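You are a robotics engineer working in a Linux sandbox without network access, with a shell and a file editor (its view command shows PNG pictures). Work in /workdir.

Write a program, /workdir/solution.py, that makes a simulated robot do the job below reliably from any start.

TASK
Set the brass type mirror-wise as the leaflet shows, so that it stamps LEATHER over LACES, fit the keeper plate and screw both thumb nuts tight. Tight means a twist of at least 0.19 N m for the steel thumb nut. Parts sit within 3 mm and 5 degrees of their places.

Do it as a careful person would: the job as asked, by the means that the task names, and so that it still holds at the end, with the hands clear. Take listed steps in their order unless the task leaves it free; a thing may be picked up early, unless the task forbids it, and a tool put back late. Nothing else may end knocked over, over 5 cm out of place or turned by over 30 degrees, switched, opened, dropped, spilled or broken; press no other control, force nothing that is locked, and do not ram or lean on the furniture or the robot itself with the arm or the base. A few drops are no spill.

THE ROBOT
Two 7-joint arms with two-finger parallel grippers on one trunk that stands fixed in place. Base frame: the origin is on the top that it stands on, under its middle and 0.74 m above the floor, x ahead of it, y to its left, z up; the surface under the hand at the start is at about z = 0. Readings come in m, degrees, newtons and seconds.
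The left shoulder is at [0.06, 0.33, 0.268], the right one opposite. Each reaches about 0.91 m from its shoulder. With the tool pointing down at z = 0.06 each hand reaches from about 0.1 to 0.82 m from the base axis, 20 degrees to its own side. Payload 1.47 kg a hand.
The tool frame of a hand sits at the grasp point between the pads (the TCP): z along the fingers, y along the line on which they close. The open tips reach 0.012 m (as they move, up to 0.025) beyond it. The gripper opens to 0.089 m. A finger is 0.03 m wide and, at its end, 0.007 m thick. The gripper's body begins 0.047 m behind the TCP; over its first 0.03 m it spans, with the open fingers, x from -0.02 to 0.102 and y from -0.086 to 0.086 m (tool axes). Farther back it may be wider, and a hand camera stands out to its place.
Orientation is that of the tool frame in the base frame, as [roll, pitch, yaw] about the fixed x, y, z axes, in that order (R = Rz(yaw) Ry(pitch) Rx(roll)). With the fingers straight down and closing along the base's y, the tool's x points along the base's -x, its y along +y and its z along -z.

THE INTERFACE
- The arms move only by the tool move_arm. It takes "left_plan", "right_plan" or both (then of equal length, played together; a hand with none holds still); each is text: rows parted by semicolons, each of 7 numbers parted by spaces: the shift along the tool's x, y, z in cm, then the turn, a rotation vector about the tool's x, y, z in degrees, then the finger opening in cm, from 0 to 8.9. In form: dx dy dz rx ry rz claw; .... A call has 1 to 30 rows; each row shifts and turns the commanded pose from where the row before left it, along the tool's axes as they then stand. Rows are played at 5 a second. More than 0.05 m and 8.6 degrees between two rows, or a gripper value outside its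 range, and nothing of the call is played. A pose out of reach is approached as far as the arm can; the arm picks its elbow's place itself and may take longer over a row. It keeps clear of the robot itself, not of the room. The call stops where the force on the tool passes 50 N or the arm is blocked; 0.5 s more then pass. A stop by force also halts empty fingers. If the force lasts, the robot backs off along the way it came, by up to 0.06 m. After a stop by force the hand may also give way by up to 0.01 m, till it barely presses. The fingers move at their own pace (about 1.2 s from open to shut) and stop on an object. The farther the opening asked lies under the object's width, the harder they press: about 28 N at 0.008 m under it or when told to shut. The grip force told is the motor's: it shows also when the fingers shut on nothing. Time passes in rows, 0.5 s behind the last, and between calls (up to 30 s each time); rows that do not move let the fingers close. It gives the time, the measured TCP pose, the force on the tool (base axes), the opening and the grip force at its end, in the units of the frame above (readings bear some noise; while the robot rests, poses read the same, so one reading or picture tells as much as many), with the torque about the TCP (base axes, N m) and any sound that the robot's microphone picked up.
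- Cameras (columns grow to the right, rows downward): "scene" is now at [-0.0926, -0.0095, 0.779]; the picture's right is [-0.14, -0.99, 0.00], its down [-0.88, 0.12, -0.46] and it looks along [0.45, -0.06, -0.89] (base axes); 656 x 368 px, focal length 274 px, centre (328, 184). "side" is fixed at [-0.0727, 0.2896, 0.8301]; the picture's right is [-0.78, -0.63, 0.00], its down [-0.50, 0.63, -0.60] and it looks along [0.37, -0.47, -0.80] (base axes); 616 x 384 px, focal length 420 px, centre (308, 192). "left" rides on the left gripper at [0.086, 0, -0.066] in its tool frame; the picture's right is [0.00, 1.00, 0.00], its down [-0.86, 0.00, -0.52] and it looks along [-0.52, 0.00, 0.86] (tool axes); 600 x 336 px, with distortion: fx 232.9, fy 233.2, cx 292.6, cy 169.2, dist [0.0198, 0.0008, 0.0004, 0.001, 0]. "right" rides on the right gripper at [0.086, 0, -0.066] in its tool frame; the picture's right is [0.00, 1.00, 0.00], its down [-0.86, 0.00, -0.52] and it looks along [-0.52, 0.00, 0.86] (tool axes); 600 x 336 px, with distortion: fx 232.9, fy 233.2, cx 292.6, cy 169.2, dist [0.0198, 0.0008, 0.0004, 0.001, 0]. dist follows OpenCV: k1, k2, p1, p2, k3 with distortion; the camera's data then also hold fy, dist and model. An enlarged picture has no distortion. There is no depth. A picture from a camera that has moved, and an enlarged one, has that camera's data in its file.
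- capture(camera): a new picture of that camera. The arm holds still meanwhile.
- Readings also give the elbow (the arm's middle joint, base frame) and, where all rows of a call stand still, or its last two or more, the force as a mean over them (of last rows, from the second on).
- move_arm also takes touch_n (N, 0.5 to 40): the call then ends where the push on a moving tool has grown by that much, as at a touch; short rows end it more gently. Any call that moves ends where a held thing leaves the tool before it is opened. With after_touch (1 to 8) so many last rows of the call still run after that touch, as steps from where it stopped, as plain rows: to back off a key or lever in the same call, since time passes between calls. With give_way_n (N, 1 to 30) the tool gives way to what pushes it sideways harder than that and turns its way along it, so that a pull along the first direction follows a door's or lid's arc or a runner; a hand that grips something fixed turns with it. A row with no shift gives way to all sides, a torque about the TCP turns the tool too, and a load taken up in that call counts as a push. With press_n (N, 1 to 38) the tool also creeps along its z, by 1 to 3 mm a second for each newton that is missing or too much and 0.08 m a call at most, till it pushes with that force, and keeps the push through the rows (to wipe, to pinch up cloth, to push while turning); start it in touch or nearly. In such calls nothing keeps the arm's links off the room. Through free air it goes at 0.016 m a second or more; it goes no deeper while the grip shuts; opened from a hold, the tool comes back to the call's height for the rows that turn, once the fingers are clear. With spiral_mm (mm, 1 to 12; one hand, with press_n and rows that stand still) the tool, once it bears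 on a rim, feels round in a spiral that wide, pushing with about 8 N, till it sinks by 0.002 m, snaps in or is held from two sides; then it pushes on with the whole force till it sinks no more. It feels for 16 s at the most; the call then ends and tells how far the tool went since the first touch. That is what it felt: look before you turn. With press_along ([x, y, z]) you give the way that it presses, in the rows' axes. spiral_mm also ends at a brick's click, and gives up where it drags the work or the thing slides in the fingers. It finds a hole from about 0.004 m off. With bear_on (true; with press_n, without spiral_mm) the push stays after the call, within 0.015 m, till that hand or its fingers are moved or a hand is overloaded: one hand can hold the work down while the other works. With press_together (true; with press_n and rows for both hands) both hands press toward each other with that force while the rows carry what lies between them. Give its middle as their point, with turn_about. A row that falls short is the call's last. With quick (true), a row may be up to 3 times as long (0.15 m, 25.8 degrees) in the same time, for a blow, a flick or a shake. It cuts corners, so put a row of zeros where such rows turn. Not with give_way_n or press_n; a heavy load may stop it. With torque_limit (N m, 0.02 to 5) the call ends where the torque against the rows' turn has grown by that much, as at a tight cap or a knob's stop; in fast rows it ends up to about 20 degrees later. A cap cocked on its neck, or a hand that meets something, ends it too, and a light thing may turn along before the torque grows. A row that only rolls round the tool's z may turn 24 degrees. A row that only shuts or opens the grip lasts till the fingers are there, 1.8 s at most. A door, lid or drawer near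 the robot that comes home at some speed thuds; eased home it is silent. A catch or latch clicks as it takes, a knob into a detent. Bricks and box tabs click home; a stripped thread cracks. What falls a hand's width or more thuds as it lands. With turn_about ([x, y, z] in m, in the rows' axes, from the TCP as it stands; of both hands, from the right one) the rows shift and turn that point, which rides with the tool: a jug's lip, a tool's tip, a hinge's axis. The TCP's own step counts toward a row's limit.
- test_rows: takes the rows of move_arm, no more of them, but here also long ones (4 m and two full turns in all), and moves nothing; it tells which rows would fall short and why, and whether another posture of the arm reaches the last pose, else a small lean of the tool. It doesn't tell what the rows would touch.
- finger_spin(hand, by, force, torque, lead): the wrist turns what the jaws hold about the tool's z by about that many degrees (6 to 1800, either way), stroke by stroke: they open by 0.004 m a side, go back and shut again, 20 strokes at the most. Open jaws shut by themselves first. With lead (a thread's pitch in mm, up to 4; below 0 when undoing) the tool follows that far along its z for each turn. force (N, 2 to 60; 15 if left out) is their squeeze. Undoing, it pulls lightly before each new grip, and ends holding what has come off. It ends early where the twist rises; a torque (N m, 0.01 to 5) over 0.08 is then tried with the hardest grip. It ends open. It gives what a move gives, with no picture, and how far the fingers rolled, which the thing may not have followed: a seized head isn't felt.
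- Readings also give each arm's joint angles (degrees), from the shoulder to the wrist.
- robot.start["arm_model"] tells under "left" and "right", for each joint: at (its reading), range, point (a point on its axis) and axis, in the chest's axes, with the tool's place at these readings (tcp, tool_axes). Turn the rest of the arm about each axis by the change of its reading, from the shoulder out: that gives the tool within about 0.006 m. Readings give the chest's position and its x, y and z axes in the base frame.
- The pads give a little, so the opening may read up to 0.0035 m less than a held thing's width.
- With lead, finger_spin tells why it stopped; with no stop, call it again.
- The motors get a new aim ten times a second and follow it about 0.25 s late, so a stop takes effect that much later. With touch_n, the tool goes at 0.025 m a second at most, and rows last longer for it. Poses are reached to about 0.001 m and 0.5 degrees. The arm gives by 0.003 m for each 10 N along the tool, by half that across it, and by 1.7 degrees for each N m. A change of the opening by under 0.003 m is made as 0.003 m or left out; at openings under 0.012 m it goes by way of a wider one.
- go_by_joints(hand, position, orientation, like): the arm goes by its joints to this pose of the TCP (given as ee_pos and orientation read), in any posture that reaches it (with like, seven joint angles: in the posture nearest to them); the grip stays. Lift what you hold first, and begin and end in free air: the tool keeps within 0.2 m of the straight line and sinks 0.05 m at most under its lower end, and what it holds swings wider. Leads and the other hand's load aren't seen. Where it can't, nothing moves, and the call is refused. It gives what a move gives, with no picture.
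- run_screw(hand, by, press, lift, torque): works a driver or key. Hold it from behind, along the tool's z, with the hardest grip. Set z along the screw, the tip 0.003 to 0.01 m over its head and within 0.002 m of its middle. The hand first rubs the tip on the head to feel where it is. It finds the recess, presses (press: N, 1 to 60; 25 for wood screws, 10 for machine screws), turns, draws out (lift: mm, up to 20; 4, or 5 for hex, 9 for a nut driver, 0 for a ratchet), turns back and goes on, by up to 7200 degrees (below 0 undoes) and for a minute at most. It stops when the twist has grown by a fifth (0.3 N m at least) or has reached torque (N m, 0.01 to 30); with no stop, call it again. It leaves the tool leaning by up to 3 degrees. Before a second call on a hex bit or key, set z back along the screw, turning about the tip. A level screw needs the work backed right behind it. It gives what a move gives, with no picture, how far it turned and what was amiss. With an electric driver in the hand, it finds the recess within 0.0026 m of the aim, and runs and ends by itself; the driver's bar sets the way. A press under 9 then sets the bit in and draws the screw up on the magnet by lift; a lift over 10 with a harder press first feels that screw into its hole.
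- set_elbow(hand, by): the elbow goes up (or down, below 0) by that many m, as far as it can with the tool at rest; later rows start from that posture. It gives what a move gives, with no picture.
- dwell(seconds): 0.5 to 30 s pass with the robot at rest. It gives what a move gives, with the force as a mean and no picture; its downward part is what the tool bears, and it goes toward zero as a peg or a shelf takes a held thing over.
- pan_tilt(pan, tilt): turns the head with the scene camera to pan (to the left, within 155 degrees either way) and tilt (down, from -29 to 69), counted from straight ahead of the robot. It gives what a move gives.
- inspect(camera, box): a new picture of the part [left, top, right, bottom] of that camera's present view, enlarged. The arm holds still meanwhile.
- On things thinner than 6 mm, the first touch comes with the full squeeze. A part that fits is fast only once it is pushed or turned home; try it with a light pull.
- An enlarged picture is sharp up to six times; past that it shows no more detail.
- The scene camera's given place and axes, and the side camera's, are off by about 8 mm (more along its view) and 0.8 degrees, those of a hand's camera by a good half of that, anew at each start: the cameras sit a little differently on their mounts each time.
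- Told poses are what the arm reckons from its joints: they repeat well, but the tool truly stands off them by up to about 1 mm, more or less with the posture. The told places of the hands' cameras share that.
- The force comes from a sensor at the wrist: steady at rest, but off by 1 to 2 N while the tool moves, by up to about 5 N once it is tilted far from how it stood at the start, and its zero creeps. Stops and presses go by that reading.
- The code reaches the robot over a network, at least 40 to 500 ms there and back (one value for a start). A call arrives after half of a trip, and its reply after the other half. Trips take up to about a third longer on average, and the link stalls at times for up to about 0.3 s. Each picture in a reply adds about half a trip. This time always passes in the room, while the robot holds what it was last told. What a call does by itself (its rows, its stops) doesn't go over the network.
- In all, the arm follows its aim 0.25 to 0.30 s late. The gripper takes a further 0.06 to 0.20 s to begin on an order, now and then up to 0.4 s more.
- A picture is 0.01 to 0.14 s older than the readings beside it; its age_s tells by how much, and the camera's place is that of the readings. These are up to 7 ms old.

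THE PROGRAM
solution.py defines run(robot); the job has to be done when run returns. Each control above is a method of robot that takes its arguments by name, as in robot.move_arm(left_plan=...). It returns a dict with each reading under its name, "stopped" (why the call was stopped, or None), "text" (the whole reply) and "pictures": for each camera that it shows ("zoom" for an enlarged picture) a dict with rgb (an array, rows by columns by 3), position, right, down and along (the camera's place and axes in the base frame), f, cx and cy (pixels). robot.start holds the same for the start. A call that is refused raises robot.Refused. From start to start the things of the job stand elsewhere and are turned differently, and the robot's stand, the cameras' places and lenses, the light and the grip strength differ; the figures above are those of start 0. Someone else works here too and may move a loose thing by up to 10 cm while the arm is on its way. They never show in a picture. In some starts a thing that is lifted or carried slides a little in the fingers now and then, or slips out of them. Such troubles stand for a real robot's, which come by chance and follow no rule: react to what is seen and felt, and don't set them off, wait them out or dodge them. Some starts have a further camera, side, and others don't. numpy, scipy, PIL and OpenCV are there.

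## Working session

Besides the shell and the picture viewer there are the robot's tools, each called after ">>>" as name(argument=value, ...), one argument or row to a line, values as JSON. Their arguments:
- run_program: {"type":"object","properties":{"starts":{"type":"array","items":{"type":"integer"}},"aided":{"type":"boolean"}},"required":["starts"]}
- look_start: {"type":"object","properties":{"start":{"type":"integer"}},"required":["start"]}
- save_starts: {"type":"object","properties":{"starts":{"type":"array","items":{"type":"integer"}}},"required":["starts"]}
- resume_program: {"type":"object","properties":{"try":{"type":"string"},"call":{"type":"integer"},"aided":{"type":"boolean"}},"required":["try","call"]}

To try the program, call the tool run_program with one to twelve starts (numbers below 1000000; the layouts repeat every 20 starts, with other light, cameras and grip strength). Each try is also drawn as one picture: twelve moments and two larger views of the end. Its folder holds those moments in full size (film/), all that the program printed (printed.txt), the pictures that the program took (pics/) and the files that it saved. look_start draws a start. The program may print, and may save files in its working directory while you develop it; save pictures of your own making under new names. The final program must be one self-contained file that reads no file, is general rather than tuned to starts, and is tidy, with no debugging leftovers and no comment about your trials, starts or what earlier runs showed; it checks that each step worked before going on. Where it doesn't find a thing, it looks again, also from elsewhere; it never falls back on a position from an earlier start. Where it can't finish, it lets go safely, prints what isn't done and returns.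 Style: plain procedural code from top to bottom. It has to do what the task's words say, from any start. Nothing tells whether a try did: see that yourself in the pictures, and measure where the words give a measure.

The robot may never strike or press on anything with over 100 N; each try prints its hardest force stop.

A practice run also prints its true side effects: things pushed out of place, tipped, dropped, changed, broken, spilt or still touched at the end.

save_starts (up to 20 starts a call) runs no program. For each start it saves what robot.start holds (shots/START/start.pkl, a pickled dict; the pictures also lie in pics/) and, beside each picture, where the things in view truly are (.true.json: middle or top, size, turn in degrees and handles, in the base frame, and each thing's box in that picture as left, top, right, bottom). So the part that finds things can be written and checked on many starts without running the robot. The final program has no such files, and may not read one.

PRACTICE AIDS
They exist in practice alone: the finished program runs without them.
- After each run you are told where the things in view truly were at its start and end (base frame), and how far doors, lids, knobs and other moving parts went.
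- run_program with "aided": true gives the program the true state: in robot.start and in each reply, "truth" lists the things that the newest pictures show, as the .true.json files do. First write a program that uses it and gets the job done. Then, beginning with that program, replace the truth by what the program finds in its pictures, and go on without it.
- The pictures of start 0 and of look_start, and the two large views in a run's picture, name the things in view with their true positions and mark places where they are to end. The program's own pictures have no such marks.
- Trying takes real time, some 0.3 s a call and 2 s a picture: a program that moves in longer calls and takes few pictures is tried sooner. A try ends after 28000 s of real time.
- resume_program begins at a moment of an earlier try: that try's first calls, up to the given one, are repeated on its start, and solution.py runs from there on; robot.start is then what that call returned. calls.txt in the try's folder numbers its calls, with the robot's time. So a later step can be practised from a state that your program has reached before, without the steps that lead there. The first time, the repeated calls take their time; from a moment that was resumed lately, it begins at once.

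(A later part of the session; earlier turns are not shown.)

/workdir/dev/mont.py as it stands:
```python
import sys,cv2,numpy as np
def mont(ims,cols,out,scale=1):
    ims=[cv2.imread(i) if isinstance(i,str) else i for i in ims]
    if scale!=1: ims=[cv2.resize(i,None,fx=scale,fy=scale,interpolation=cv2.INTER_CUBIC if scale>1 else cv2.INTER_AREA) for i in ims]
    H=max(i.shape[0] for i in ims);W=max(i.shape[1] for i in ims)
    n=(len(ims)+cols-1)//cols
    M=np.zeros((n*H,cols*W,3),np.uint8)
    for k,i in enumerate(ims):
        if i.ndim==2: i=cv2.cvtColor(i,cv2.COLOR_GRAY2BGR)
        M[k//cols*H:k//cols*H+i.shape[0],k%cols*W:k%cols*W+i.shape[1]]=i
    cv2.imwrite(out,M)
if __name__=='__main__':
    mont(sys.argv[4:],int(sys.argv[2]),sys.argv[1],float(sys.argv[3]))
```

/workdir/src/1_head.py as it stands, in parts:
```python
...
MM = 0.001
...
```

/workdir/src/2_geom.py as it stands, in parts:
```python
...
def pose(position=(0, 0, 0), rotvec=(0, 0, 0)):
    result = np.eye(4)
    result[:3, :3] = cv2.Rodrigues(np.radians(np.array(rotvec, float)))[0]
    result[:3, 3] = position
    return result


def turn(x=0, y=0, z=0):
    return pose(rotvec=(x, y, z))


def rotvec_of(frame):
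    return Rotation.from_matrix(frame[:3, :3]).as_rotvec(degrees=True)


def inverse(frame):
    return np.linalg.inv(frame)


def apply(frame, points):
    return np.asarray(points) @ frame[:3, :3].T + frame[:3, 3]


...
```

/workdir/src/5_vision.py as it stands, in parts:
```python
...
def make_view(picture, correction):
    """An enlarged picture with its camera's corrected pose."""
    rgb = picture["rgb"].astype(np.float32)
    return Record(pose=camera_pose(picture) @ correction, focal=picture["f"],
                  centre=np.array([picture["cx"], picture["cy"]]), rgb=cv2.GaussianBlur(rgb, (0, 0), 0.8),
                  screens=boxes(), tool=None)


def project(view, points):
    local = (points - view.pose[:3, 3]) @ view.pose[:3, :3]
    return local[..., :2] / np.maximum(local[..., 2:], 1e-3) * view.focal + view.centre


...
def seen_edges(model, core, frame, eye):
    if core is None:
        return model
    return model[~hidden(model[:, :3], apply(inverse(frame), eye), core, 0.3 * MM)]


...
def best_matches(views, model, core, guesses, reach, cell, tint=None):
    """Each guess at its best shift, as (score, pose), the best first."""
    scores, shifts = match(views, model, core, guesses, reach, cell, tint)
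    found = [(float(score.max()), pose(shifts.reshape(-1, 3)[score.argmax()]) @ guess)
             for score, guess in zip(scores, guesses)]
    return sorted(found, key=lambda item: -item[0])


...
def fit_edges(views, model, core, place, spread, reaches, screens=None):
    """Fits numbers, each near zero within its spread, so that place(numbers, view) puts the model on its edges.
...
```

>>> run_program(
  starts=[2,21],
  aided=true,
)

```text
start 2: the program ran to its end; ended at 214 s after 130 calls; force stops 0; side effects: none; picture: runs/007_start2/film.png
truly, at the start (base frame, m): type holder middle [0.339, -0.035, 0.029], turned -90.0 degrees; letter l block middle [0.471, -0.206, 0.008], turned 95.0 degrees; letter e block middle [0.46, 0.036, 0.012], turned -55.0 degrees; letter a block middle [0.298, -0.244, 0.026], turned -117.0 degrees; letter t block middle [0.294, 0.132, 0.026], turned -173.0 degrees; letter h block middle [0.335, -0.181, 0.026], turned -166.0 degrees; letter e block middle [0.46, 0.165, 0.012], turned -34.0 degrees; letter r block middle [0.463, -0.143, 0.012], turned -93.0 degrees; letter l block middle [0.289, 0.213, 0.026], turned 135.0 degrees; letter a block middle [0.34, -0.25, 0.026], turned -90.0 degrees; letter c block middle [0.457, -0.103, 0.012], turned 173.0 degrees; letter e block middle [0.244, -0.361, 0.008], turned 57.0 degrees; letter s block middle [0.481, -0.028, 0.011], turned 86.0 degrees; blue keeper plate middle [0.2, -0.035, 0.024], turned -90.0 degrees; steel thumb nut middle [0.238, 0.173, 0.019], turned 24.0 degrees; steel thumb nut middle [0.283, -0.201, 0.019], turned 13.0 degrees
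truly, at the end (base frame, m): type holder middle [0.339, -0.035, 0.029], turned -90.0 degrees; letter l block middle [0.471, -0.206, 0.008], turned 95.0 degrees; letter e block middle [0.46, 0.036, 0.012], turned -55.0 degrees; letter a block middle [0.298, -0.244, 0.026], turned -117.0 degrees; letter t block middle [0.294, 0.132, 0.026], turned -173.0 degrees; letter h block middle [0.335, -0.181, 0.026], turned -166.0 degrees; letter e block middle [0.46, 0.165, 0.012], turned -34.0 degrees; letter r block middle [0.463, -0.143, 0.012], turned -93.0 degrees; letter l block middle [0.289, 0.213, 0.026], turned 135.0 degrees; letter a block middle [0.34, -0.25, 0.026], turned -90.0 degrees; letter c block middle [0.457, -0.103, 0.012], turned 173.0 degrees; letter e block middle [0.244, -0.361, 0.008], turned 57.0 degrees; letter s block middle [0.481, -0.028, 0.011], turned 86.0 degrees; blue keeper plate middle [0.2, -0.035, 0.024], turned -90.0 degrees; steel thumb nut middle [0.238, 0.173, 0.019], turned 24.0 degrees; steel thumb nut middle [0.283, -0.201, 0.019], turned 13.0 degrees
[[0.1, 0.4, -0.0], [0.7, 0.7, -0.0]]
no look [ 0.244 -0.361  0.008]
no look [0.238 0.173 0.019]

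start 21: the program ran to its end; ended at 168 s after 108 calls; force stops 0; side effects: none; picture: runs/007_start21/film.png
truly, at the start (base frame, m): type holder middle [0.339, 0.065, 0.029], turned -90.0 degrees; letter l block middle [0.363, -0.134, 0.026], turned 82.0 degrees; letter e block middle [0.441, 0.21, 0.026], turned 95.0 degrees; letter a block middle [0.22, -0.064, 0.026], turned 179.0 degrees; letter t block middle [0.285, 0.329, 0.026], turned -145.0 degrees; letter h block middle [0.488, 0.027, 0.012], turned -89.0 degrees; letter e block middle [0.468, 0.108, 0.008], turned -51.0 degrees; letter r block middle [0.462, -0.105, 0.012], turned 40.0 degrees; letter l block middle [0.277, 0.232, 0.026], turned -170.0 degrees; letter a block middle [0.477, -0.062, 0.011], turned 85.0 degrees; letter c block middle [0.395, -0.096, 0.026], turned -59.0 degrees; letter e block middle [0.361, -0.22, 0.026], turned 58.0 degrees; letter s block middle [0.442, 0.245, 0.026], turned 70.0 degrees; blue keeper plate middle [0.2, 0.065, 0.024], turned -90.0 degrees; steel thumb nut middle [0.204, 0.289, 0.019], turned -149.0 degrees; steel thumb nut middle [0.452, -0.159, 0.013], turned 116.0 degrees
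truly, at the end (base frame, m): type holder middle [0.339, 0.065, 0.029], turned -90.0 degrees; letter l block middle [0.363, -0.134, 0.026], turned 82.0 degrees; letter e block middle [0.441, 0.21, 0.026], turned 95.0 degrees; letter a block middle [0.22, -0.064, 0.026], turned 179.0 degrees; letter t block middle [0.285, 0.329, 0.026], turned -145.0 degrees; letter h block middle [0.488, 0.027, 0.012], turned -89.0 degrees; letter e block middle [0.468, 0.108, 0.008], turned -51.0 degrees; letter r block middle [0.462, -0.105, 0.012], turned 40.0 degrees; letter l block middle [0.277, 0.232, 0.026], turned -170.0 degrees; letter a block middle [0.477, -0.062, 0.011], turned 85.0 degrees; letter c block middle [0.395, -0.096, 0.026], turned -59.0 degrees; letter e block middle [0.361, -0.22, 0.026], turned 58.0 degrees; letter s block middle [0.442, 0.245, 0.026], turned 70.0 degrees; blue keeper plate middle [0.2, 0.065, 0.024], turned -90.0 degrees; steel thumb nut middle [0.204, 0.289, 0.019], turned -149.0 degrees; steel thumb nut middle [0.452, -0.159, 0.013], turned 116.0 degrees
[[0.0, -0.8, -0.0], [0.8, -0.2, -0.0]]
no look [0.204 0.289 0.019]
```

```bash
cd /workdir && cat > dev/lg.py <<'E'
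import pickle,sys,glob,numpy as np,cv2
sys.path.insert(0,'/workdir')
def load(p): return pickle.load(open(p+'/log.pkl','rb'))
E
python3 - <<'E'
import sys; sys.path.insert(0,'/workdir/dev')
from lg import *
import json
L,T,J=load('/workdir/runs/007_start2')
for e in L:
    if e[0]=='settle': print(e[1:], end=' ')
print()
el=np.array([e[5] for e in L if e[0]=='move' and e[1]=='right']); print('right elbow min y',el[:,1].min())
el=np.array([e[5] for e in L if e[0]=='move' and e[1]=='left']); print('left elbow max y',el[:,1].max())
err=np.array([(e[3][:3,3]-e[2][:3,3])*1000 for e in L if e[0]=='move']); print(np.abs(err).mean(0),np.abs(err).max(0))
t=json.load(open(glob.glob('/workdir/shots/1/pics/*scene.true.json')[0]))
print([(x['name'],x['centre']) for x in t['things']][:5])
print(T[1])
E
du -sh runs/007*; df -h /workdir | tail -1
```

```text
(0, 0, array([-2.2,  0.3, -0.9])) (0, 1, array([-2.1,  1. , -0.5])) (0, 2, array([-2.1,  0.9, -0.5])) (0, 3, array([-2.1,  0.9, -0.5])) (0, 4, array([-2.1,  0.9, -0.5])) (0, 5, array([-2.1,  0.9, -0.5])) (1, 0, array([-1.7,  0.8, -0.7])) (1, 1, array([-2. ,  0.8, -0.7])) (1, 2, array([-2. ,  0.8, -0.7])) (1, 3, array([-2. ,  0.8, -0.7])) (1, 4, array([-2. ,  0.8, -0.7])) (1, 5, array([-2. ,  0.8, -0.7])) (2, 0, array([-1.9,  0.5, -0.9])) (2, 1, array([-2. ,  0.6, -0.9])) (2, 2, array([-2. ,  0.6, -0.9])) (2, 3, array([-2. ,  0.6, -0.9])) (2, 4, array([-2. ,  0.6, -0.9])) (2, 5, array([-2. ,  0.6, -0.9])) (3, 0, array([-1.9,  1. , -0.2])) (3, 1, array([-1.9,  0.8,  0.1])) (3, 2, array([-1.9,  0.8,  0. ])) (3, 3, array([-1.9,  0.8,  0. ])) (3, 4, array([-1.9,  0.8,  0.1])) (3, 5, array([-1.9,  0.8,  0.1])) 
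right elbow min y -0.4871
left elbow max y 0.4182
[1.32095755 0.52627849 0.42134587] [2.8        2.5125983  1.25456167]
[('type holder', [0.339, 0.065, 0.029]), ('letter l block', [0.363, -0.134, 0.026]), ('letter e block', [0.441, 0.21, 0.026]), ('letter a block', [0.22, -0.064, 0.026]), ('letter t block', [0.285, 0.329, 0.026])]
{'name': 'letter l block', 'centre': [0.471, -0.206, 0.008], 'size': [0.016, 0.023, 0.024], 'yaw': 95.0, 'tilt': 90, 'foot_top_z': [0.0, 0.016]}
26M	runs/007_start2
26M	runs/007_start21
/dev/vda        252G  1.7G   80G   3% /
```

View /workdir/runs/007_start21/film.png

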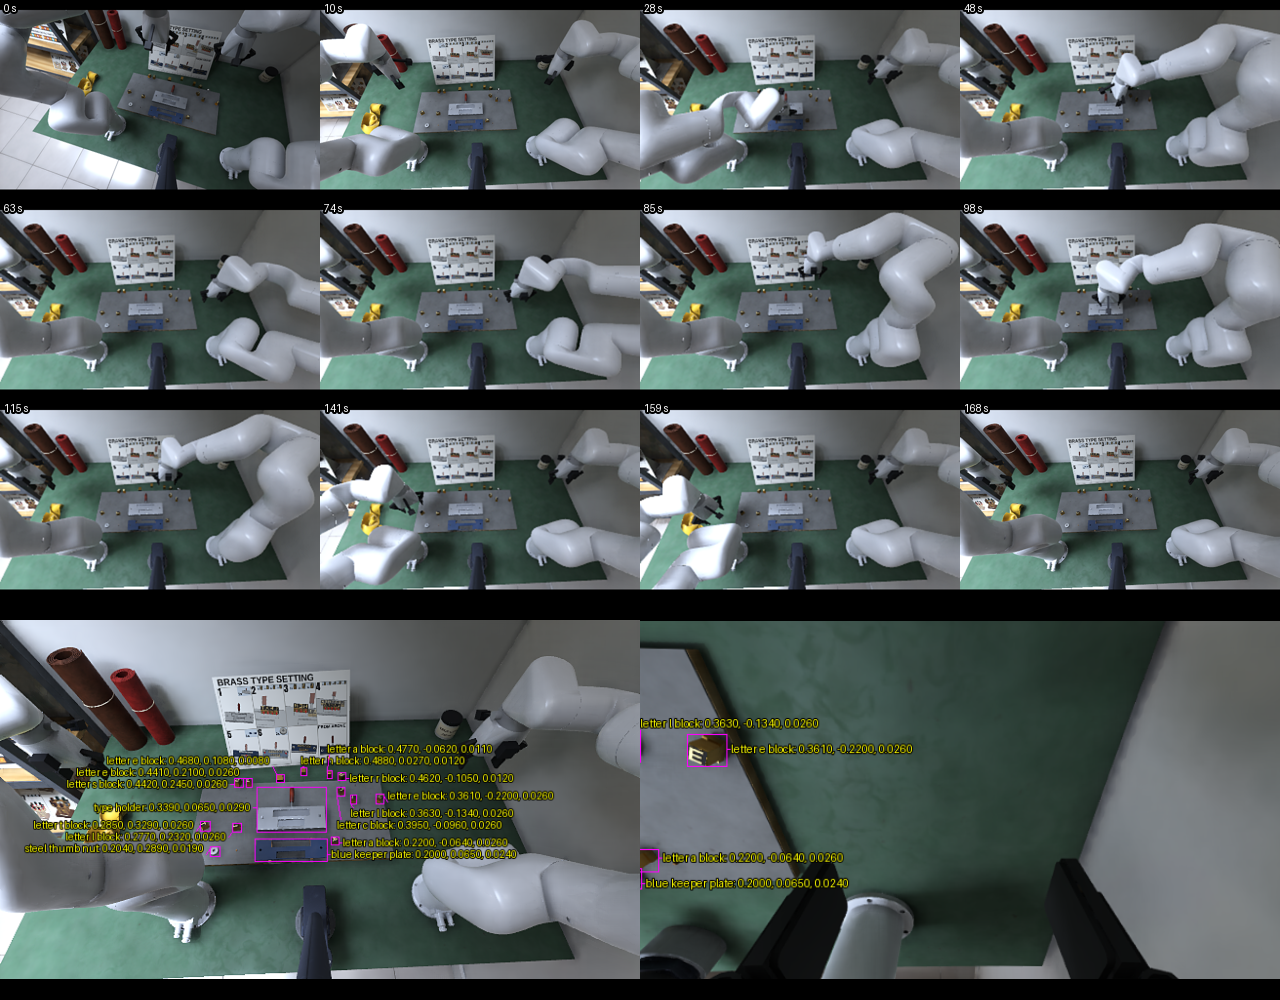

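```bash
cd /workdir && cat >> dev/lg.py <<'E'
def img(v): return cv2.imdecode(v['png'],1)
def sheet(ims,cols,out,scale=1):
    ims=[cv2.resize(np.clip(i,0,255).astype(np.uint8),None,fx=scale,fy=scale,interpolation=cv2.INTER_AREA) for i in ims]
    h=max(i.shape[0] for i in ims); w=max(i.shape[1] for i in ims); rows=-(-len(ims)//cols)
    S=np.zeros((rows*h,cols*w,3),np.uint8)
    for k,i in enumerate(ims):
        if i.ndim==2: i=np.dstack([i]*3)
        S[k//cols*h:k//cols*h+i.shape[0],k%cols*w:k%cols*w+i.shape[1]]=i
    cv2.imwrite(out,S[...,::-1])
E
python3 - <<'E'
import sys; sys.path.insert(0,'/workdir/dev')
from lg import *
ims=[]
for r in ('007_start2','007_start21'):
    L,T,J=load('/workdir/runs/'+r)
    ims+=[img(e[1]) for e in L if e[0]=='tile'][::-1]
sheet(ims,2,'/workdir/tmp/a.png')
L,T,J=load('/workdir/runs/007_start21')
ims=[img(e[1])[:,130:470] for e in L if e[0][0]=='look']
sheet(ims,9,'/workdir/tmp/b.png',0.5)
E
```

```text
(no output)
```

View /workdir/tmp/a.png

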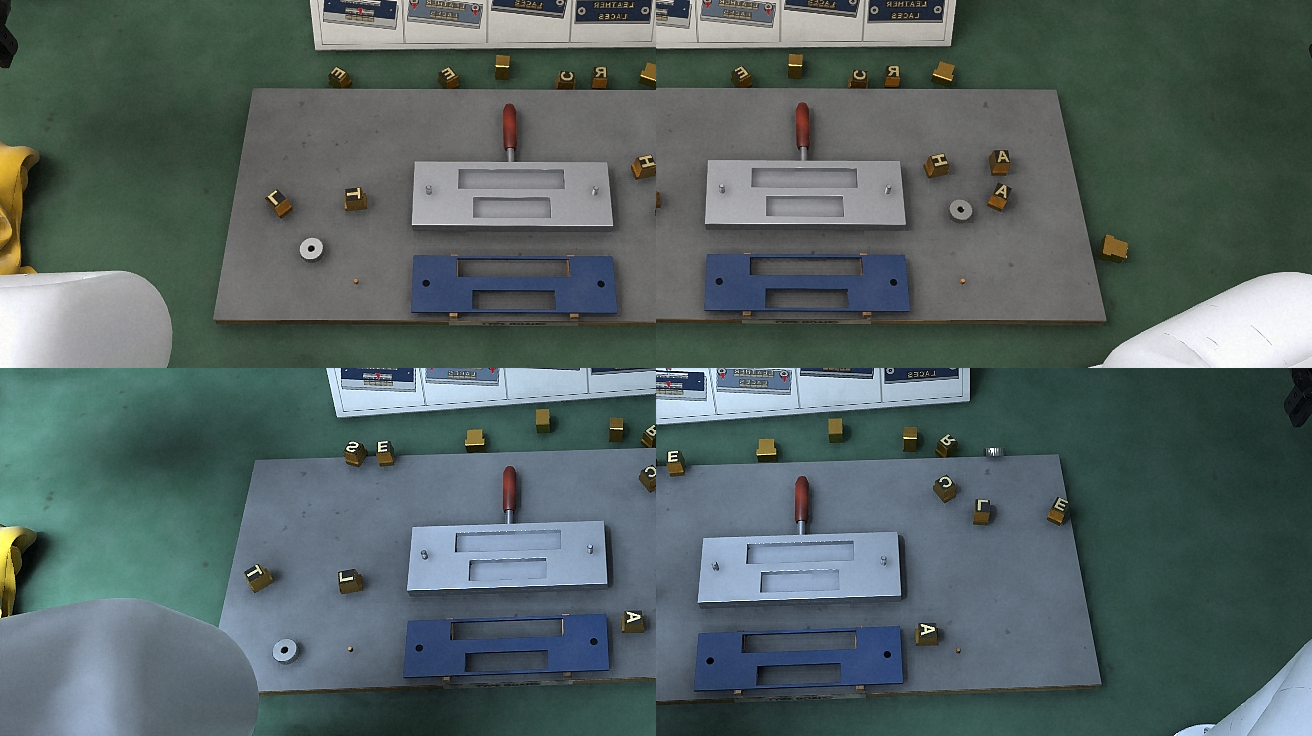

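View /workdir/tmp/b.png

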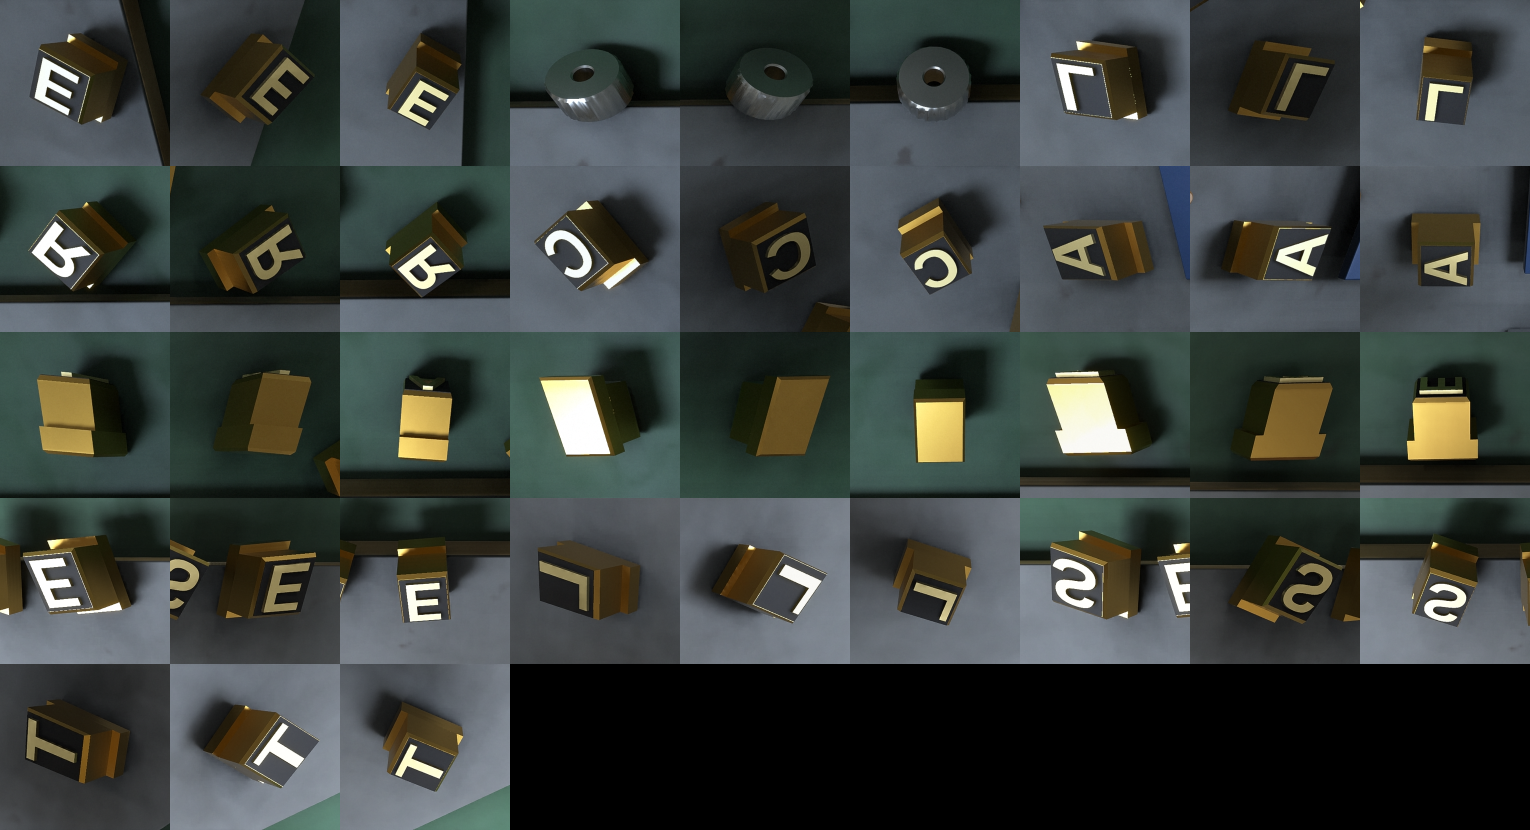

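>>> run_program(
  starts=[43,47,55,56,46,58],
  aided=true,
)

```text
start 43: the program ran to its end; ended at 147 s after 114 calls; force stops 0; side effects: none; picture: runs/008_start43/film.png
truly, at the start (base frame, m): type holder middle [0.389, 0.015, 0.029], turned -90.0 degrees; letter l block middle [0.514, 0.062, 0.012], turned -164.0 degrees; letter e block middle [0.526, 0.164, 0.011], turned -108.0 degrees; letter a block middle [0.406, -0.234, 0.026], turned -90.0 degrees; letter t block middle [0.292, 0.171, 0.026], turned -113.0 degrees; letter h block middle [0.52, -0.017, 0.008], turned 131.0 degrees; letter e block middle [0.39, 0.23, 0.026], turned -90.0 degrees; letter r block middle [0.49, -0.073, 0.026], turned -173.0 degrees; letter l block middle [0.325, 0.328, 0.012], turned -117.0 degrees; letter a block middle [0.363, -0.165, 0.026], turned 14.0 degrees; letter c block middle [0.512, 0.207, 0.012], turned 57.0 degrees; letter e block middle [0.45, -0.245, 0.026], turned 107.0 degrees; letter s block middle [0.409, 0.149, 0.026], turned 163.0 degrees; blue keeper plate middle [0.25, 0.015, 0.024], turned -90.0 degrees; steel thumb nut middle [0.372, 0.323, 0.012], turned -58.0 degrees; steel thumb nut middle [0.313, -0.153, 0.019], turned 128.0 degrees
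truly, at the end (base frame, m): type holder middle [0.389, 0.015, 0.029], turned -90.0 degrees; letter l block middle [0.514, 0.062, 0.012], turned -164.0 degrees; letter e block middle [0.526, 0.164, 0.011], turned -108.0 degrees; letter a block middle [0.406, -0.234, 0.026], turned -90.0 degrees; letter t block middle [0.292, 0.171, 0.026], turned -113.0 degrees; letter h block middle [0.52, -0.017, 0.008], turned 131.0 degrees; letter e block middle [0.39, 0.23, 0.026], turned -90.0 degrees; letter r block middle [0.49, -0.073, 0.026], turned -173.0 degrees; letter l block middle [0.325, 0.328, 0.012], turned -117.0 degrees; letter a block middle [0.363, -0.165, 0.026], turned 14.0 degrees; letter c block middle [0.512, 0.207, 0.012], turned 57.0 degrees; letter e block middle [0.45, -0.245, 0.026], turned 107.0 degrees; letter s block middle [0.409, 0.149, 0.026], turned 163.0 degrees; blue keeper plate middle [0.25, 0.015, 0.024], turned -90.0 degrees; steel thumb nut middle [0.372, 0.323, 0.012], turned -58.0 degrees; steel thumb nut middle [0.313, -0.153, 0.019], turned 128.0 degrees
[[-1.1, 0.2, -0.0], [-0.6, -0.6, -0.0]]

start 47: the program ran to its end; ended at 157 s after 109 calls; force stops 0; side effects: none; picture: runs/008_start47/film.png
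truly, at the start (base frame, m): type holder middle [0.339, 0.065, 0.029], turned -90.0 degrees; letter l block middle [0.476, -0.134, 0.011], turned 64.0 degrees; letter e block middle [0.44, 0.166, 0.026], turned -170.0 degrees; letter a block middle [0.387, -0.219, 0.026], turned -112.0 degrees; letter t block middle [0.246, 0.231, 0.026], turned -180.0 degrees; letter h block middle [0.467, 0.051, 0.011], turned -90.0 degrees; letter e block middle [0.383, 0.242, 0.026], turned 65.0 degrees; letter r block middle [0.478, -0.089, 0.008], turned 157.0 degrees; letter l block middle [0.21, 0.278, 0.026], turned 121.0 degrees; letter a block middle [0.398, -0.138, 0.026], turned 89.0 degrees; letter c block middle [0.318, 0.197, 0.026], turned 150.0 degrees; letter e block middle [0.172, -0.103, 0.026], turned -116.0 degrees; letter s block middle [0.47, 0.264, 0.008], turned 146.0 degrees; blue keeper plate middle [0.2, 0.065, 0.024], turned -90.0 degrees; steel thumb nut middle [0.266, 0.39, 0.005], turned 21.0 degrees; steel thumb nut middle [0.294, -0.189, 0.019], turned -9.0 degrees
truly, at the end (base frame, m): type holder middle [0.339, 0.065, 0.029], turned -90.0 degrees; letter l block middle [0.476, -0.134, 0.011], turned 64.0 degrees; letter e block middle [0.44, 0.166, 0.026], turned -170.0 degrees; letter a block middle [0.387, -0.219, 0.026], turned -112.0 degrees; letter t block middle [0.246, 0.231, 0.026], turned -180.0 degrees; letter h block middle [0.467, 0.051, 0.011], turned -90.0 degrees; letter e block middle [0.383, 0.242, 0.026], turned 65.0 degrees; letter r block middle [0.478, -0.089, 0.008], turned 157.0 degrees; letter l block middle [0.21, 0.278, 0.026], turned 121.0 degrees; letter a block middle [0.398, -0.138, 0.026], turned 89.0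 degrees; letter c block middle [0.318, 0.197, 0.026], turned 150.0 degrees; letter e block middle [0.172, -0.103, 0.026], turned -116.0 degrees; letter s block middle [0.47, 0.264, 0.008], turned 146.0 degrees; blue keeper plate middle [0.2, 0.065, 0.024], turned -90.0 degrees; steel thumb nut middle [0.266, 0.39, 0.005], turned 21.0 degrees; steel thumb nut middle [0.294, -0.189, 0.019], turned -9.0 degrees
[[-0.3, 1.0, 0.0], [-0.2, 1.1, 0.0]]
STOP right out of reach
out of reach [0.246 0.231 0.026]
no look [0.21  0.278 0.026]

start 55: the program ran to its end; ended at 192 s after 114 calls; force stops 0; side effects: none; picture: runs/008_start55/film.png
truly, at the start (base frame, m): type holder middle [0.389, -0.071, 0.029], turned -91.0 degrees; letter l block middle [0.481, -0.28, 0.026], turned -144.0 degrees; letter e block middle [0.537, -0.162, 0.012], turned -159.0 degrees; letter a block middle [0.358, -0.31, 0.026], turned -10.0 degrees; letter t block middle [0.269, 0.087, 0.026], turned 177.0 degrees; letter h block middle [0.53, -0.048, 0.011], turned 115.0 degrees; letter e block middle [0.451, 0.119, 0.026], turned -20.0 degrees; letter r block middle [0.426, -0.201, 0.026], turned 87.0 degrees; letter l block middle [0.271, 0.164, 0.026], turned 127.0 degrees; letter a block middle [0.464, -0.216, 0.026], turned -4.0 degrees; letter c block middle [0.409, 0.086, 0.026], turned -110.0 degrees; letter e block middle [0.448, -0.327, 0.026], turned -5.0 degrees; letter s block middle [0.497, 0.133, 0.026], turned 72.0 degrees; blue keeper plate middle [0.25, -0.07, 0.024], turned -91.0 degrees; steel thumb nut middle [0.344, 0.136, 0.019], turned 128.0 degrees; steel thumb nut middle [0.218, -0.241, 0.019], turned -117.0 degrees
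truly, at the end (base frame, m): type holder middle [0.389, -0.071, 0.029], turned -91.0 degrees; letter l block middle [0.481, -0.28, 0.026], turned -144.0 degrees; letter e block middle [0.537, -0.162, 0.012], turned -159.0 degrees; letter a block middle [0.358, -0.31, 0.026], turned -10.0 degrees; letter t block middle [0.269, 0.087, 0.026], turned 177.0 degrees; letter h block middle [0.53, -0.048, 0.011], turned 115.0 degrees; letter e block middle [0.451, 0.119, 0.026], turned -20.0 degrees; letter r block middle [0.426, -0.201, 0.026], turned 87.0 degrees; letter l block middle [0.271, 0.164, 0.026], turned 127.0 degrees; letter a block middle [0.464, -0.216, 0.026], turned -4.0 degrees; letter c block middle [0.409, 0.086, 0.026], turned -110.0 degrees; letter e block middle [0.448, -0.327, 0.026], turned -5.0 degrees; letter s block middle [0.497, 0.133, 0.026], turned 72.0 degrees; blue keeper plate middle [0.25, -0.07, 0.024], turned -91.0 degrees; steel thumb nut middle [0.344, 0.136, 0.019], turned 128.0 degrees; steel thumb nut middle [0.218, -0.241, 0.019], turned -117.0 degrees
[[0.5, 0.7, -0.0], [0.0, 0.4, -0.0]]

start 56: the program ran to its end; ended at 136 s after 112 calls; force stops 0; side effects: none; picture: runs/008_start56/film.png
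truly, at the start (base frame, m): type holder middle [0.389, -0.035, 0.029], turned -90.0 degrees; letter l block middle [0.517, -0.068, 0.008], turned -31.0 degrees; letter e block middle [0.525, 0.062, 0.011], turned -97.0 degrees; letter a block middle [0.329, -0.281, 0.026], turned -179.0 degrees; letter t block middle [0.329, 0.244, 0.026], turned 180.0 degrees; letter h block middle [0.524, 0.079, 0.011], turned 88.0 degrees; letter e block middle [0.509, -0.027, 0.012], turned 162.0 degrees; letter r block middle [0.436, -0.255, 0.026], turned -31.0 degrees; letter l block middle [0.329, 0.159, 0.026], turned -52.0 degrees; letter a block middle [0.515, -0.135, 0.012], turned 168.0 degrees; letter c block middle [0.401, 0.122, 0.026], turned -74.0 degrees; letter e block middle [0.394, -0.326, 0.026], turned -10.0 degrees; letter s block middle [0.453, 0.099, 0.026], turned 67.0 degrees; blue keeper plate middle [0.25, -0.035, 0.024], turned -90.0 degrees; steel thumb nut middle [0.275, 0.173, 0.019], turned -9.0 degrees; steel thumb nut middle [0.34, -0.192, 0.019], turned 45.0 degrees
truly, at the end (base frame, m): type holder middle [0.389, -0.035, 0.029], turned -90.0 degrees; letter l block middle [0.517, -0.068, 0.008], turned -31.0 degrees; letter e block middle [0.525, 0.062, 0.011], turned -97.0 degrees; letter a block middle [0.329, -0.281, 0.026], turned -179.0 degrees; letter t block middle [0.329, 0.244, 0.026], turned 180.0 degrees; letter h block middle [0.524, 0.079, 0.011], turned 88.0 degrees; letter e block middle [0.509, -0.027, 0.012], turned 162.0 degrees; letter r block middle [0.436, -0.255, 0.026], turned -31.0 degrees; letter l block middle [0.329, 0.159, 0.026], turned -52.0 degrees; letter a block middle [0.515, -0.135, 0.012], turned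 168.0 degrees; letter c block middle [0.401, 0.122, 0.026], turned -74.0 degrees; letter e block middle [0.394, -0.326, 0.026], turned -10.0 degrees; letter s block middle [0.453, 0.099, 0.026], turned 67.0 degrees; blue keeper plate middle [0.25, -0.035, 0.024], turned -90.0 degrees; steel thumb nut middle [0.275, 0.173, 0.019], turned -9.0 degrees; steel thumb nut middle [0.34, -0.192, 0.019], turned 45.0 degrees
[[0.3, 0.8, 0.0], [0.7, 1.3, -0.0]]

start 46: the program crashed; ended at 57 s after 24 calls; force stops 0; side effects: none; picture: runs/008_start46/film.png
truly, at the start (base frame, m): type holder middle [0.339, 0.065, 0.029], turned -90.0 degrees; letter l block middle [0.476, -0.02, 0.011], turned -89.0 degrees; letter e block middle [0.473, 0.1, 0.008], turned -127.0 degrees; letter a block middle [0.326, -0.221, 0.026], turned 169.0 degrees; letter t block middle [0.227, 0.331, 0.026], turned -118.0 degrees; letter h block middle [0.49, 0.077, 0.008], turned 91.0 degrees; letter e block middle [0.471, 0.227, 0.008], turned 151.0 degrees; letter r block middle [0.36, -0.105, 0.026], turned 123.0 degrees; letter l block middle [0.319, 0.322, 0.026], turned 140.0 degrees; letter a block middle [0.432, -0.09, 0.026], turned -20.0 degrees; letter c block middle [0.342, 0.253, 0.026], turned 22.0 degrees; letter e block middle [0.376, -0.195, 0.026], turned -25.0 degrees; letter s block middle [0.46, 0.18, 0.012], turned 103.0 degrees; blue keeper plate middle [0.2, 0.065, 0.024], turned -90.0 degrees; steel thumb nut middle [0.227, 0.233, 0.019], turned 102.0 degrees; steel thumb nut middle [0.215, -0.067, 0.019], turned 63.0 degrees
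truly, at the end (base frame, m): type holder middle [0.339, 0.065, 0.029], turned -90.0 degrees; letter l block middle [0.476, -0.02, 0.011], turned -89.0 degrees; letter e block middle [0.473, 0.1, 0.008], turned -127.0 degrees; letter a block middle [0.326, -0.221, 0.026], turned 169.0 degrees; letter t block middle [0.227, 0.331, 0.026], turned -118.0 degrees; letter h block middle [0.49, 0.077, 0.008], turned 91.0 degrees; letter e block middle [0.471, 0.227, 0.008], turned 151.0 degrees; letter r block middle [0.36, -0.105, 0.026], turned 123.0 degrees; letter l block middle [0.319, 0.322, 0.026], turned 140.0 degrees; letter a block middle [0.432, -0.09, 0.026], turned -20.0 degrees; letter c block middle [0.342, 0.253, 0.026], turned 22.0 degrees; letter e block middle [0.376, -0.195, 0.026], turned -25.0 degrees; letter s block middle [0.46, 0.18, 0.012], turned 103.0 degrees; blue keeper plate middle [0.2, 0.065, 0.024], turned -90.0 degrees; steel thumb nut middle [0.227, 0.233, 0.019], turned 102.0 degrees; steel thumb nut middle [0.215, -0.067, 0.019], turned 63.0 degrees
Traceback (most recent call last):
  File "solution.py", line 730, in run
    job=set_up(robot)
  File "solution.py", line 708, in set_up
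    raise RuntimeError(f"the {hand} camera does not make out the holder")
RuntimeError: the left camera does not make out the holder

start 58: the program ran to its end; ended at 195 s after 109 calls; force stops 0; side effects: none; picture: runs/008_start58/film.png
truly, at the start (base frame, m): type holder middle [0.328, 0.003, 0.029], turned -88.0 degrees; letter l block middle [0.371, -0.166, 0.026], turned 89.0 degrees; letter e block middle [0.429, 0.0, 0.026], turned 8.0 degrees; letter a block middle [0.128, -0.142, 0.011], turned 133.0 degrees; letter t block middle [0.296, 0.301, 0.026], turned -93.0 degrees; letter h block middle [0.475, 0.15, 0.008], turned 59.0 degrees; letter e block middle [0.321, 0.218, 0.026], turned -88.0 degrees; letter r block middle [0.471, -0.108, 0.011], turned 76.0 degrees; letter l block middle [0.246, 0.253, 0.026], turned -33.0 degrees; letter a block middle [0.441, -0.196, 0.026], turned -55.0 degrees; letter c block middle [0.461, 0.129, 0.011], turned -85.0 degrees; letter e block middle [0.373, -0.262, 0.026], turned -23.0 degrees; letter s block middle [0.329, 0.163, 0.026], turned 113.0 degrees; blue keeper plate middle [0.19, -0.002, 0.024], turned -88.0 degrees; steel thumb nut middle [0.267, 0.177, 0.019], turned 7.0 degrees; steel thumb nut middle [0.277, -0.293, 0.019], turned -63.0 degrees
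truly, at the end (base frame, m): type holder middle [0.328, 0.003, 0.029], turned -88.0 degrees; letter l block middle [0.371, -0.166, 0.026], turned 89.0 degrees; letter e block middle [0.429, 0.0, 0.026], turned 8.0 degrees; letter a block middle [0.128, -0.142, 0.011], turned 133.0 degrees; letter t block middle [0.296, 0.301, 0.026], turned -93.0 degrees; letter h block middle [0.475, 0.15, 0.008], turned 59.0 degrees; letter e block middle [0.321, 0.218, 0.026], turned -88.0 degrees; letter r block middle [0.471, -0.108, 0.011], turned 76.0 degrees; letter l block middle [0.246, 0.253, 0.026], turned -33.0 degrees; letter a block middle [0.441, -0.196, 0.026], turned -55.0 degrees; letter c block middle [0.461, 0.129, 0.011], turned -85.0 degrees; letter e block middle [0.373, -0.262, 0.026], turned -23.0 degrees; letter s block middle [0.329, 0.163, 0.026], turned 113.0 degrees; blue keeper plate middle [0.19, -0.002, 0.024], turned -88.0 degrees; steel thumb nut middle [0.267, 0.177, 0.019], turned 7.0 degrees; steel thumb nut middle [0.277, -0.293, 0.019], turned -63.0 degrees
[[1.4, -1.0, 0.0], [1.3, -0.7, 0.0]]
no look [ 0.128 -0.142  0.011]
```

```bash
cd /workdir; cut -c1-110 runs/008_start46/calls.txt | tail -22; ls runs/008_start46/pics/*.png; python3 dev/mont.py tmp/a.png 4 0.6 $(ls runs/008_start46/pics/*zoom*.png)
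```

```text
3 9.9 s pan_tilt
4 10.1 s capture
5 10.3 s inspect
6 10.9 s inspect
7 14.1 s move_arm
8 19.3 s move_arm
9 19.4 s inspect
10 23.7 s move_arm
11 23.8 s inspect
12 28.1 s move_arm
13 28.2 s inspect
14 32.5 s move_arm
15 32.6 s inspect
16 39.8 s move_arm
17 42.9 s move_arm
18 43.2 s inspect
19 47.4 s move_arm
20 47.6 s inspect
21 51.8 s move_arm
22 52.0 s inspect
23 56.2 s move_arm
24 56.4 s inspect
runs/008_start46/pics/000_left.png
runs/008_start46/pics/000_right.png
runs/008_start46/pics/000_scene.png
runs/008_start46/pics/000_side.png
runs/008_start46/pics/005_scene.png
runs/008_start46/pics/006_zoom.png
runs/008_start46/pics/007_zoom.png
runs/008_start46/pics/011_zoom.png
runs/008_start46/pics/013_zoom.png
runs/008_start46/pics/016_zoom.png
runs/008_start46/pics/018_zoom.png
runs/008_start46/pics/022_zoom.png
runs/008_start46/pics/025_zoom.png
runs/008_start46/pics/027_zoom.png
runs/008_start46/pics/030_zoom.png
```

View /workdir/tmp/a.png

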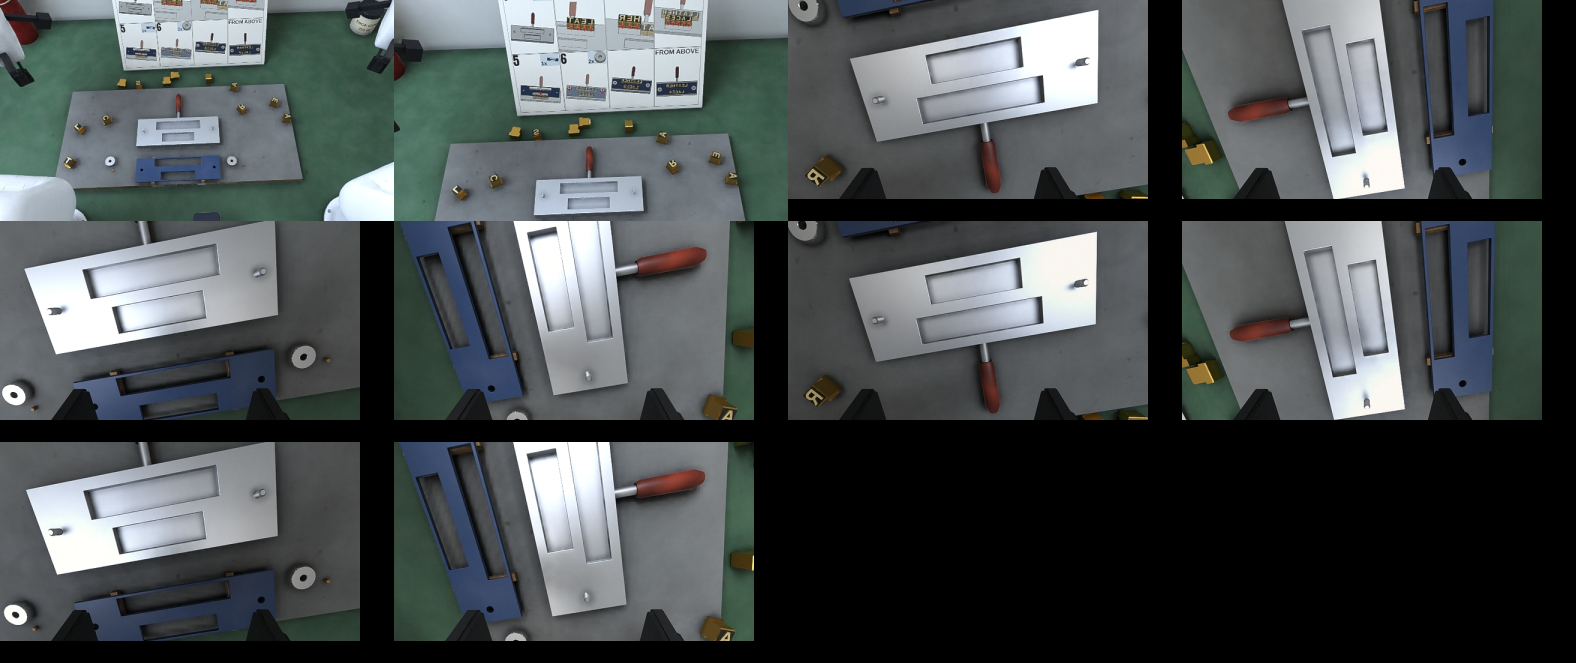

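```bash
cd /workdir && cat >> dev/lg.py <<'E'
import json,os
def lib():
    import types
    m=types.ModuleType('sol'); s=''.join(open(f).read() for f in sorted(glob.glob('/workdir/src/*.py')))
    open('/workdir/tmp/lib_sol.py','w').write(s); exec(compile(s,'/workdir/tmp/lib_sol.py','exec'),m.__dict__); return m
def pic(path):
    j=json.load(open(path[:-4]+'.json')); j['rgb']=cv2.imread(path)[...,::-1]; return j
def view_of(S,d):
    v=S.Record(**d); v.rgb=cv2.GaussianBlur(img(d).astype(np.float32),(0,0),0.8); return v
def draw(S,v,frame,model,core=None,im=None,col=(255,0,0)):
    im=np.clip(v.rgb,0,255).astype(np.uint8).copy() if im is None else im
    p=S.seen_edges(model,core,frame,v.pose[:3,3])
    for x,y in S.project(v,S.apply(frame,p[:,:3])):
        if abs(x)<2000 and abs(y)<2000: cv2.circle(im,(int(round(x*16)),int(round(y*16))),16,col,-1,shift=4)
    return im
E
cat runs/008_start46/pics/011_zoom.json | head -c 600; python3 - <<'E'
import sys; sys.path.insert(0,'/workdir/dev')
from lg import *
S=lib()
vs=[S.make_view(pic('/workdir/runs/008_start46/pics/%03d_zoom.png'%k),np.eye(4)) for k in (11,13,16,18)]
H=S.pose((0.3,0.065,0.03))
model=np.vstack([S.HOLDER_OUTLINE,S.HOLDER_SLOTS,S.HOLDER_HANDLE])
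for v in vs:
    b=S.best_matches([v],model,None,[H@S.turn(z=y) for y in range(-4,5)],(0.03,0.03),0.002)[0]; print(b[0],b[1][:3,3])
b=S.best_matches(vs,model,None,[H@S.turn(z=y) for y in range(-4,5)],(0.03,0.03),0.002)[0]; print(b[0],b[1][:3,3],S.rotvec_of(b[1]))
sheet([draw(S,v,H,model) for v in vs],2,'/workdir/tmp/a.png',0.7)
E
```

```text
{"position": [0.2933, 0.0517, 0.2043], "right": [0.174, 0.9848, -0.0037], "down": [0.9455, -0.1661, 0.2801], "along": [0.2753, -0.0523, -0.96], "f": 314.4, "cx": 300.8, "cy": 225.9, "age_s": 0.039}0.6819945573806763 [0.296 0.059 0.03 ]
0.573028564453125 [0.306 0.059 0.03 ]
0.6107204556465149 [0.306 0.069 0.03 ]
0.4901549518108368 [0.294 0.069 0.03 ]
0.4034574329853058 [0.296 0.061 0.03 ] [0. 0. 0.]
```

View /workdir/tmp/a.png

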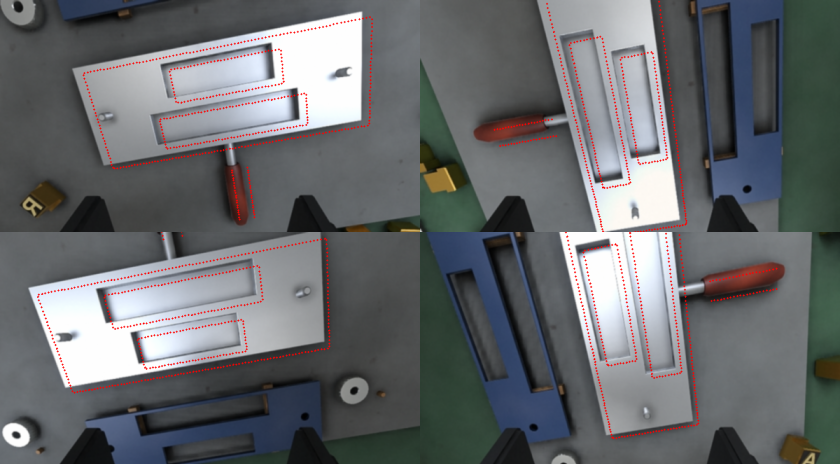

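```bash
cd /workdir && cat > tmp/t1.py <<'E'
import sys; sys.path.insert(0,'/workdir/dev')
from lg import *
S=lib(); MM=1e-3
np.set_printoptions(precision=2,suppress=True,linewidth=160)
vs=[S.make_view(pic('/workdir/runs/008_start46/pics/%03d_zoom.png'%k),np.eye(4)) for k in (11,13,16,18)]
guess=S.pose((0.296,0.061,0.03))
def camera_shift(n): return S.pose(n[6:9]*MM,n[9:])
def place(n,view): return view.pose@S.inverse(view.pose@camera_shift(n))@guess@S.pose(n[:3]*MM,n[3:6])
spread = np.array([10, 10, 0.01, 0.1, 0.1, 2, 6, 6, 10, 1, 1, 1])
R=[12,12,8,6,4,2,1,1]
for k in range(1,9):
    n,s=S.fit_edges(vs,S.HOLDER_OUTLINE,None,place,spread,np.array(R[:k])*MM); print(n,s)
sheet([draw(S,v,place(n,v),S.HOLDER_OUTLINE) for v in vs],2,'/workdir/tmp/a.png',0.7)
E
python3 tmp/t1.py
```

```text
[-0.3  -0.77 -0.   -0.    0.    0.14 -0.9   0.34 -0.86 -0.01  0.46  0.17] 0.5614489003880984
[-0.41 -1.23 -0.   -0.   -0.    0.13 -0.79  0.29 -0.69  0.02  0.37  0.14] 0.5637065637065637
[-1.   -2.81 -0.   -0.   -0.    0.07 -1.17  0.43  0.23  0.25  0.18  0.07] 0.601029601029601
[-0.98 -2.77 -0.   -0.    0.    0.08 -1.33  0.67  0.32  0.33  0.24  0.09] 0.5905006418485238
[-0.95 -2.69 -0.    0.    0.    0.08 -1.53  0.88  0.38  0.39  0.31  0.12] 0.5809768637532133
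[-0.94 -2.65 -0.    0.    0.    0.06 -1.68  1.09  0.44  0.46  0.35  0.15] 0.5822622107969152
[-0.94 -2.66  0.    0.02  0.01  0.01 -1.78  1.23  0.47  0.5   0.36  0.21] 0.577120822622108
[-0.94 -2.66  0.    0.02  0.01  0.01 -1.79  1.23  0.47  0.51  0.36  0.22] 0.577120822622108
```

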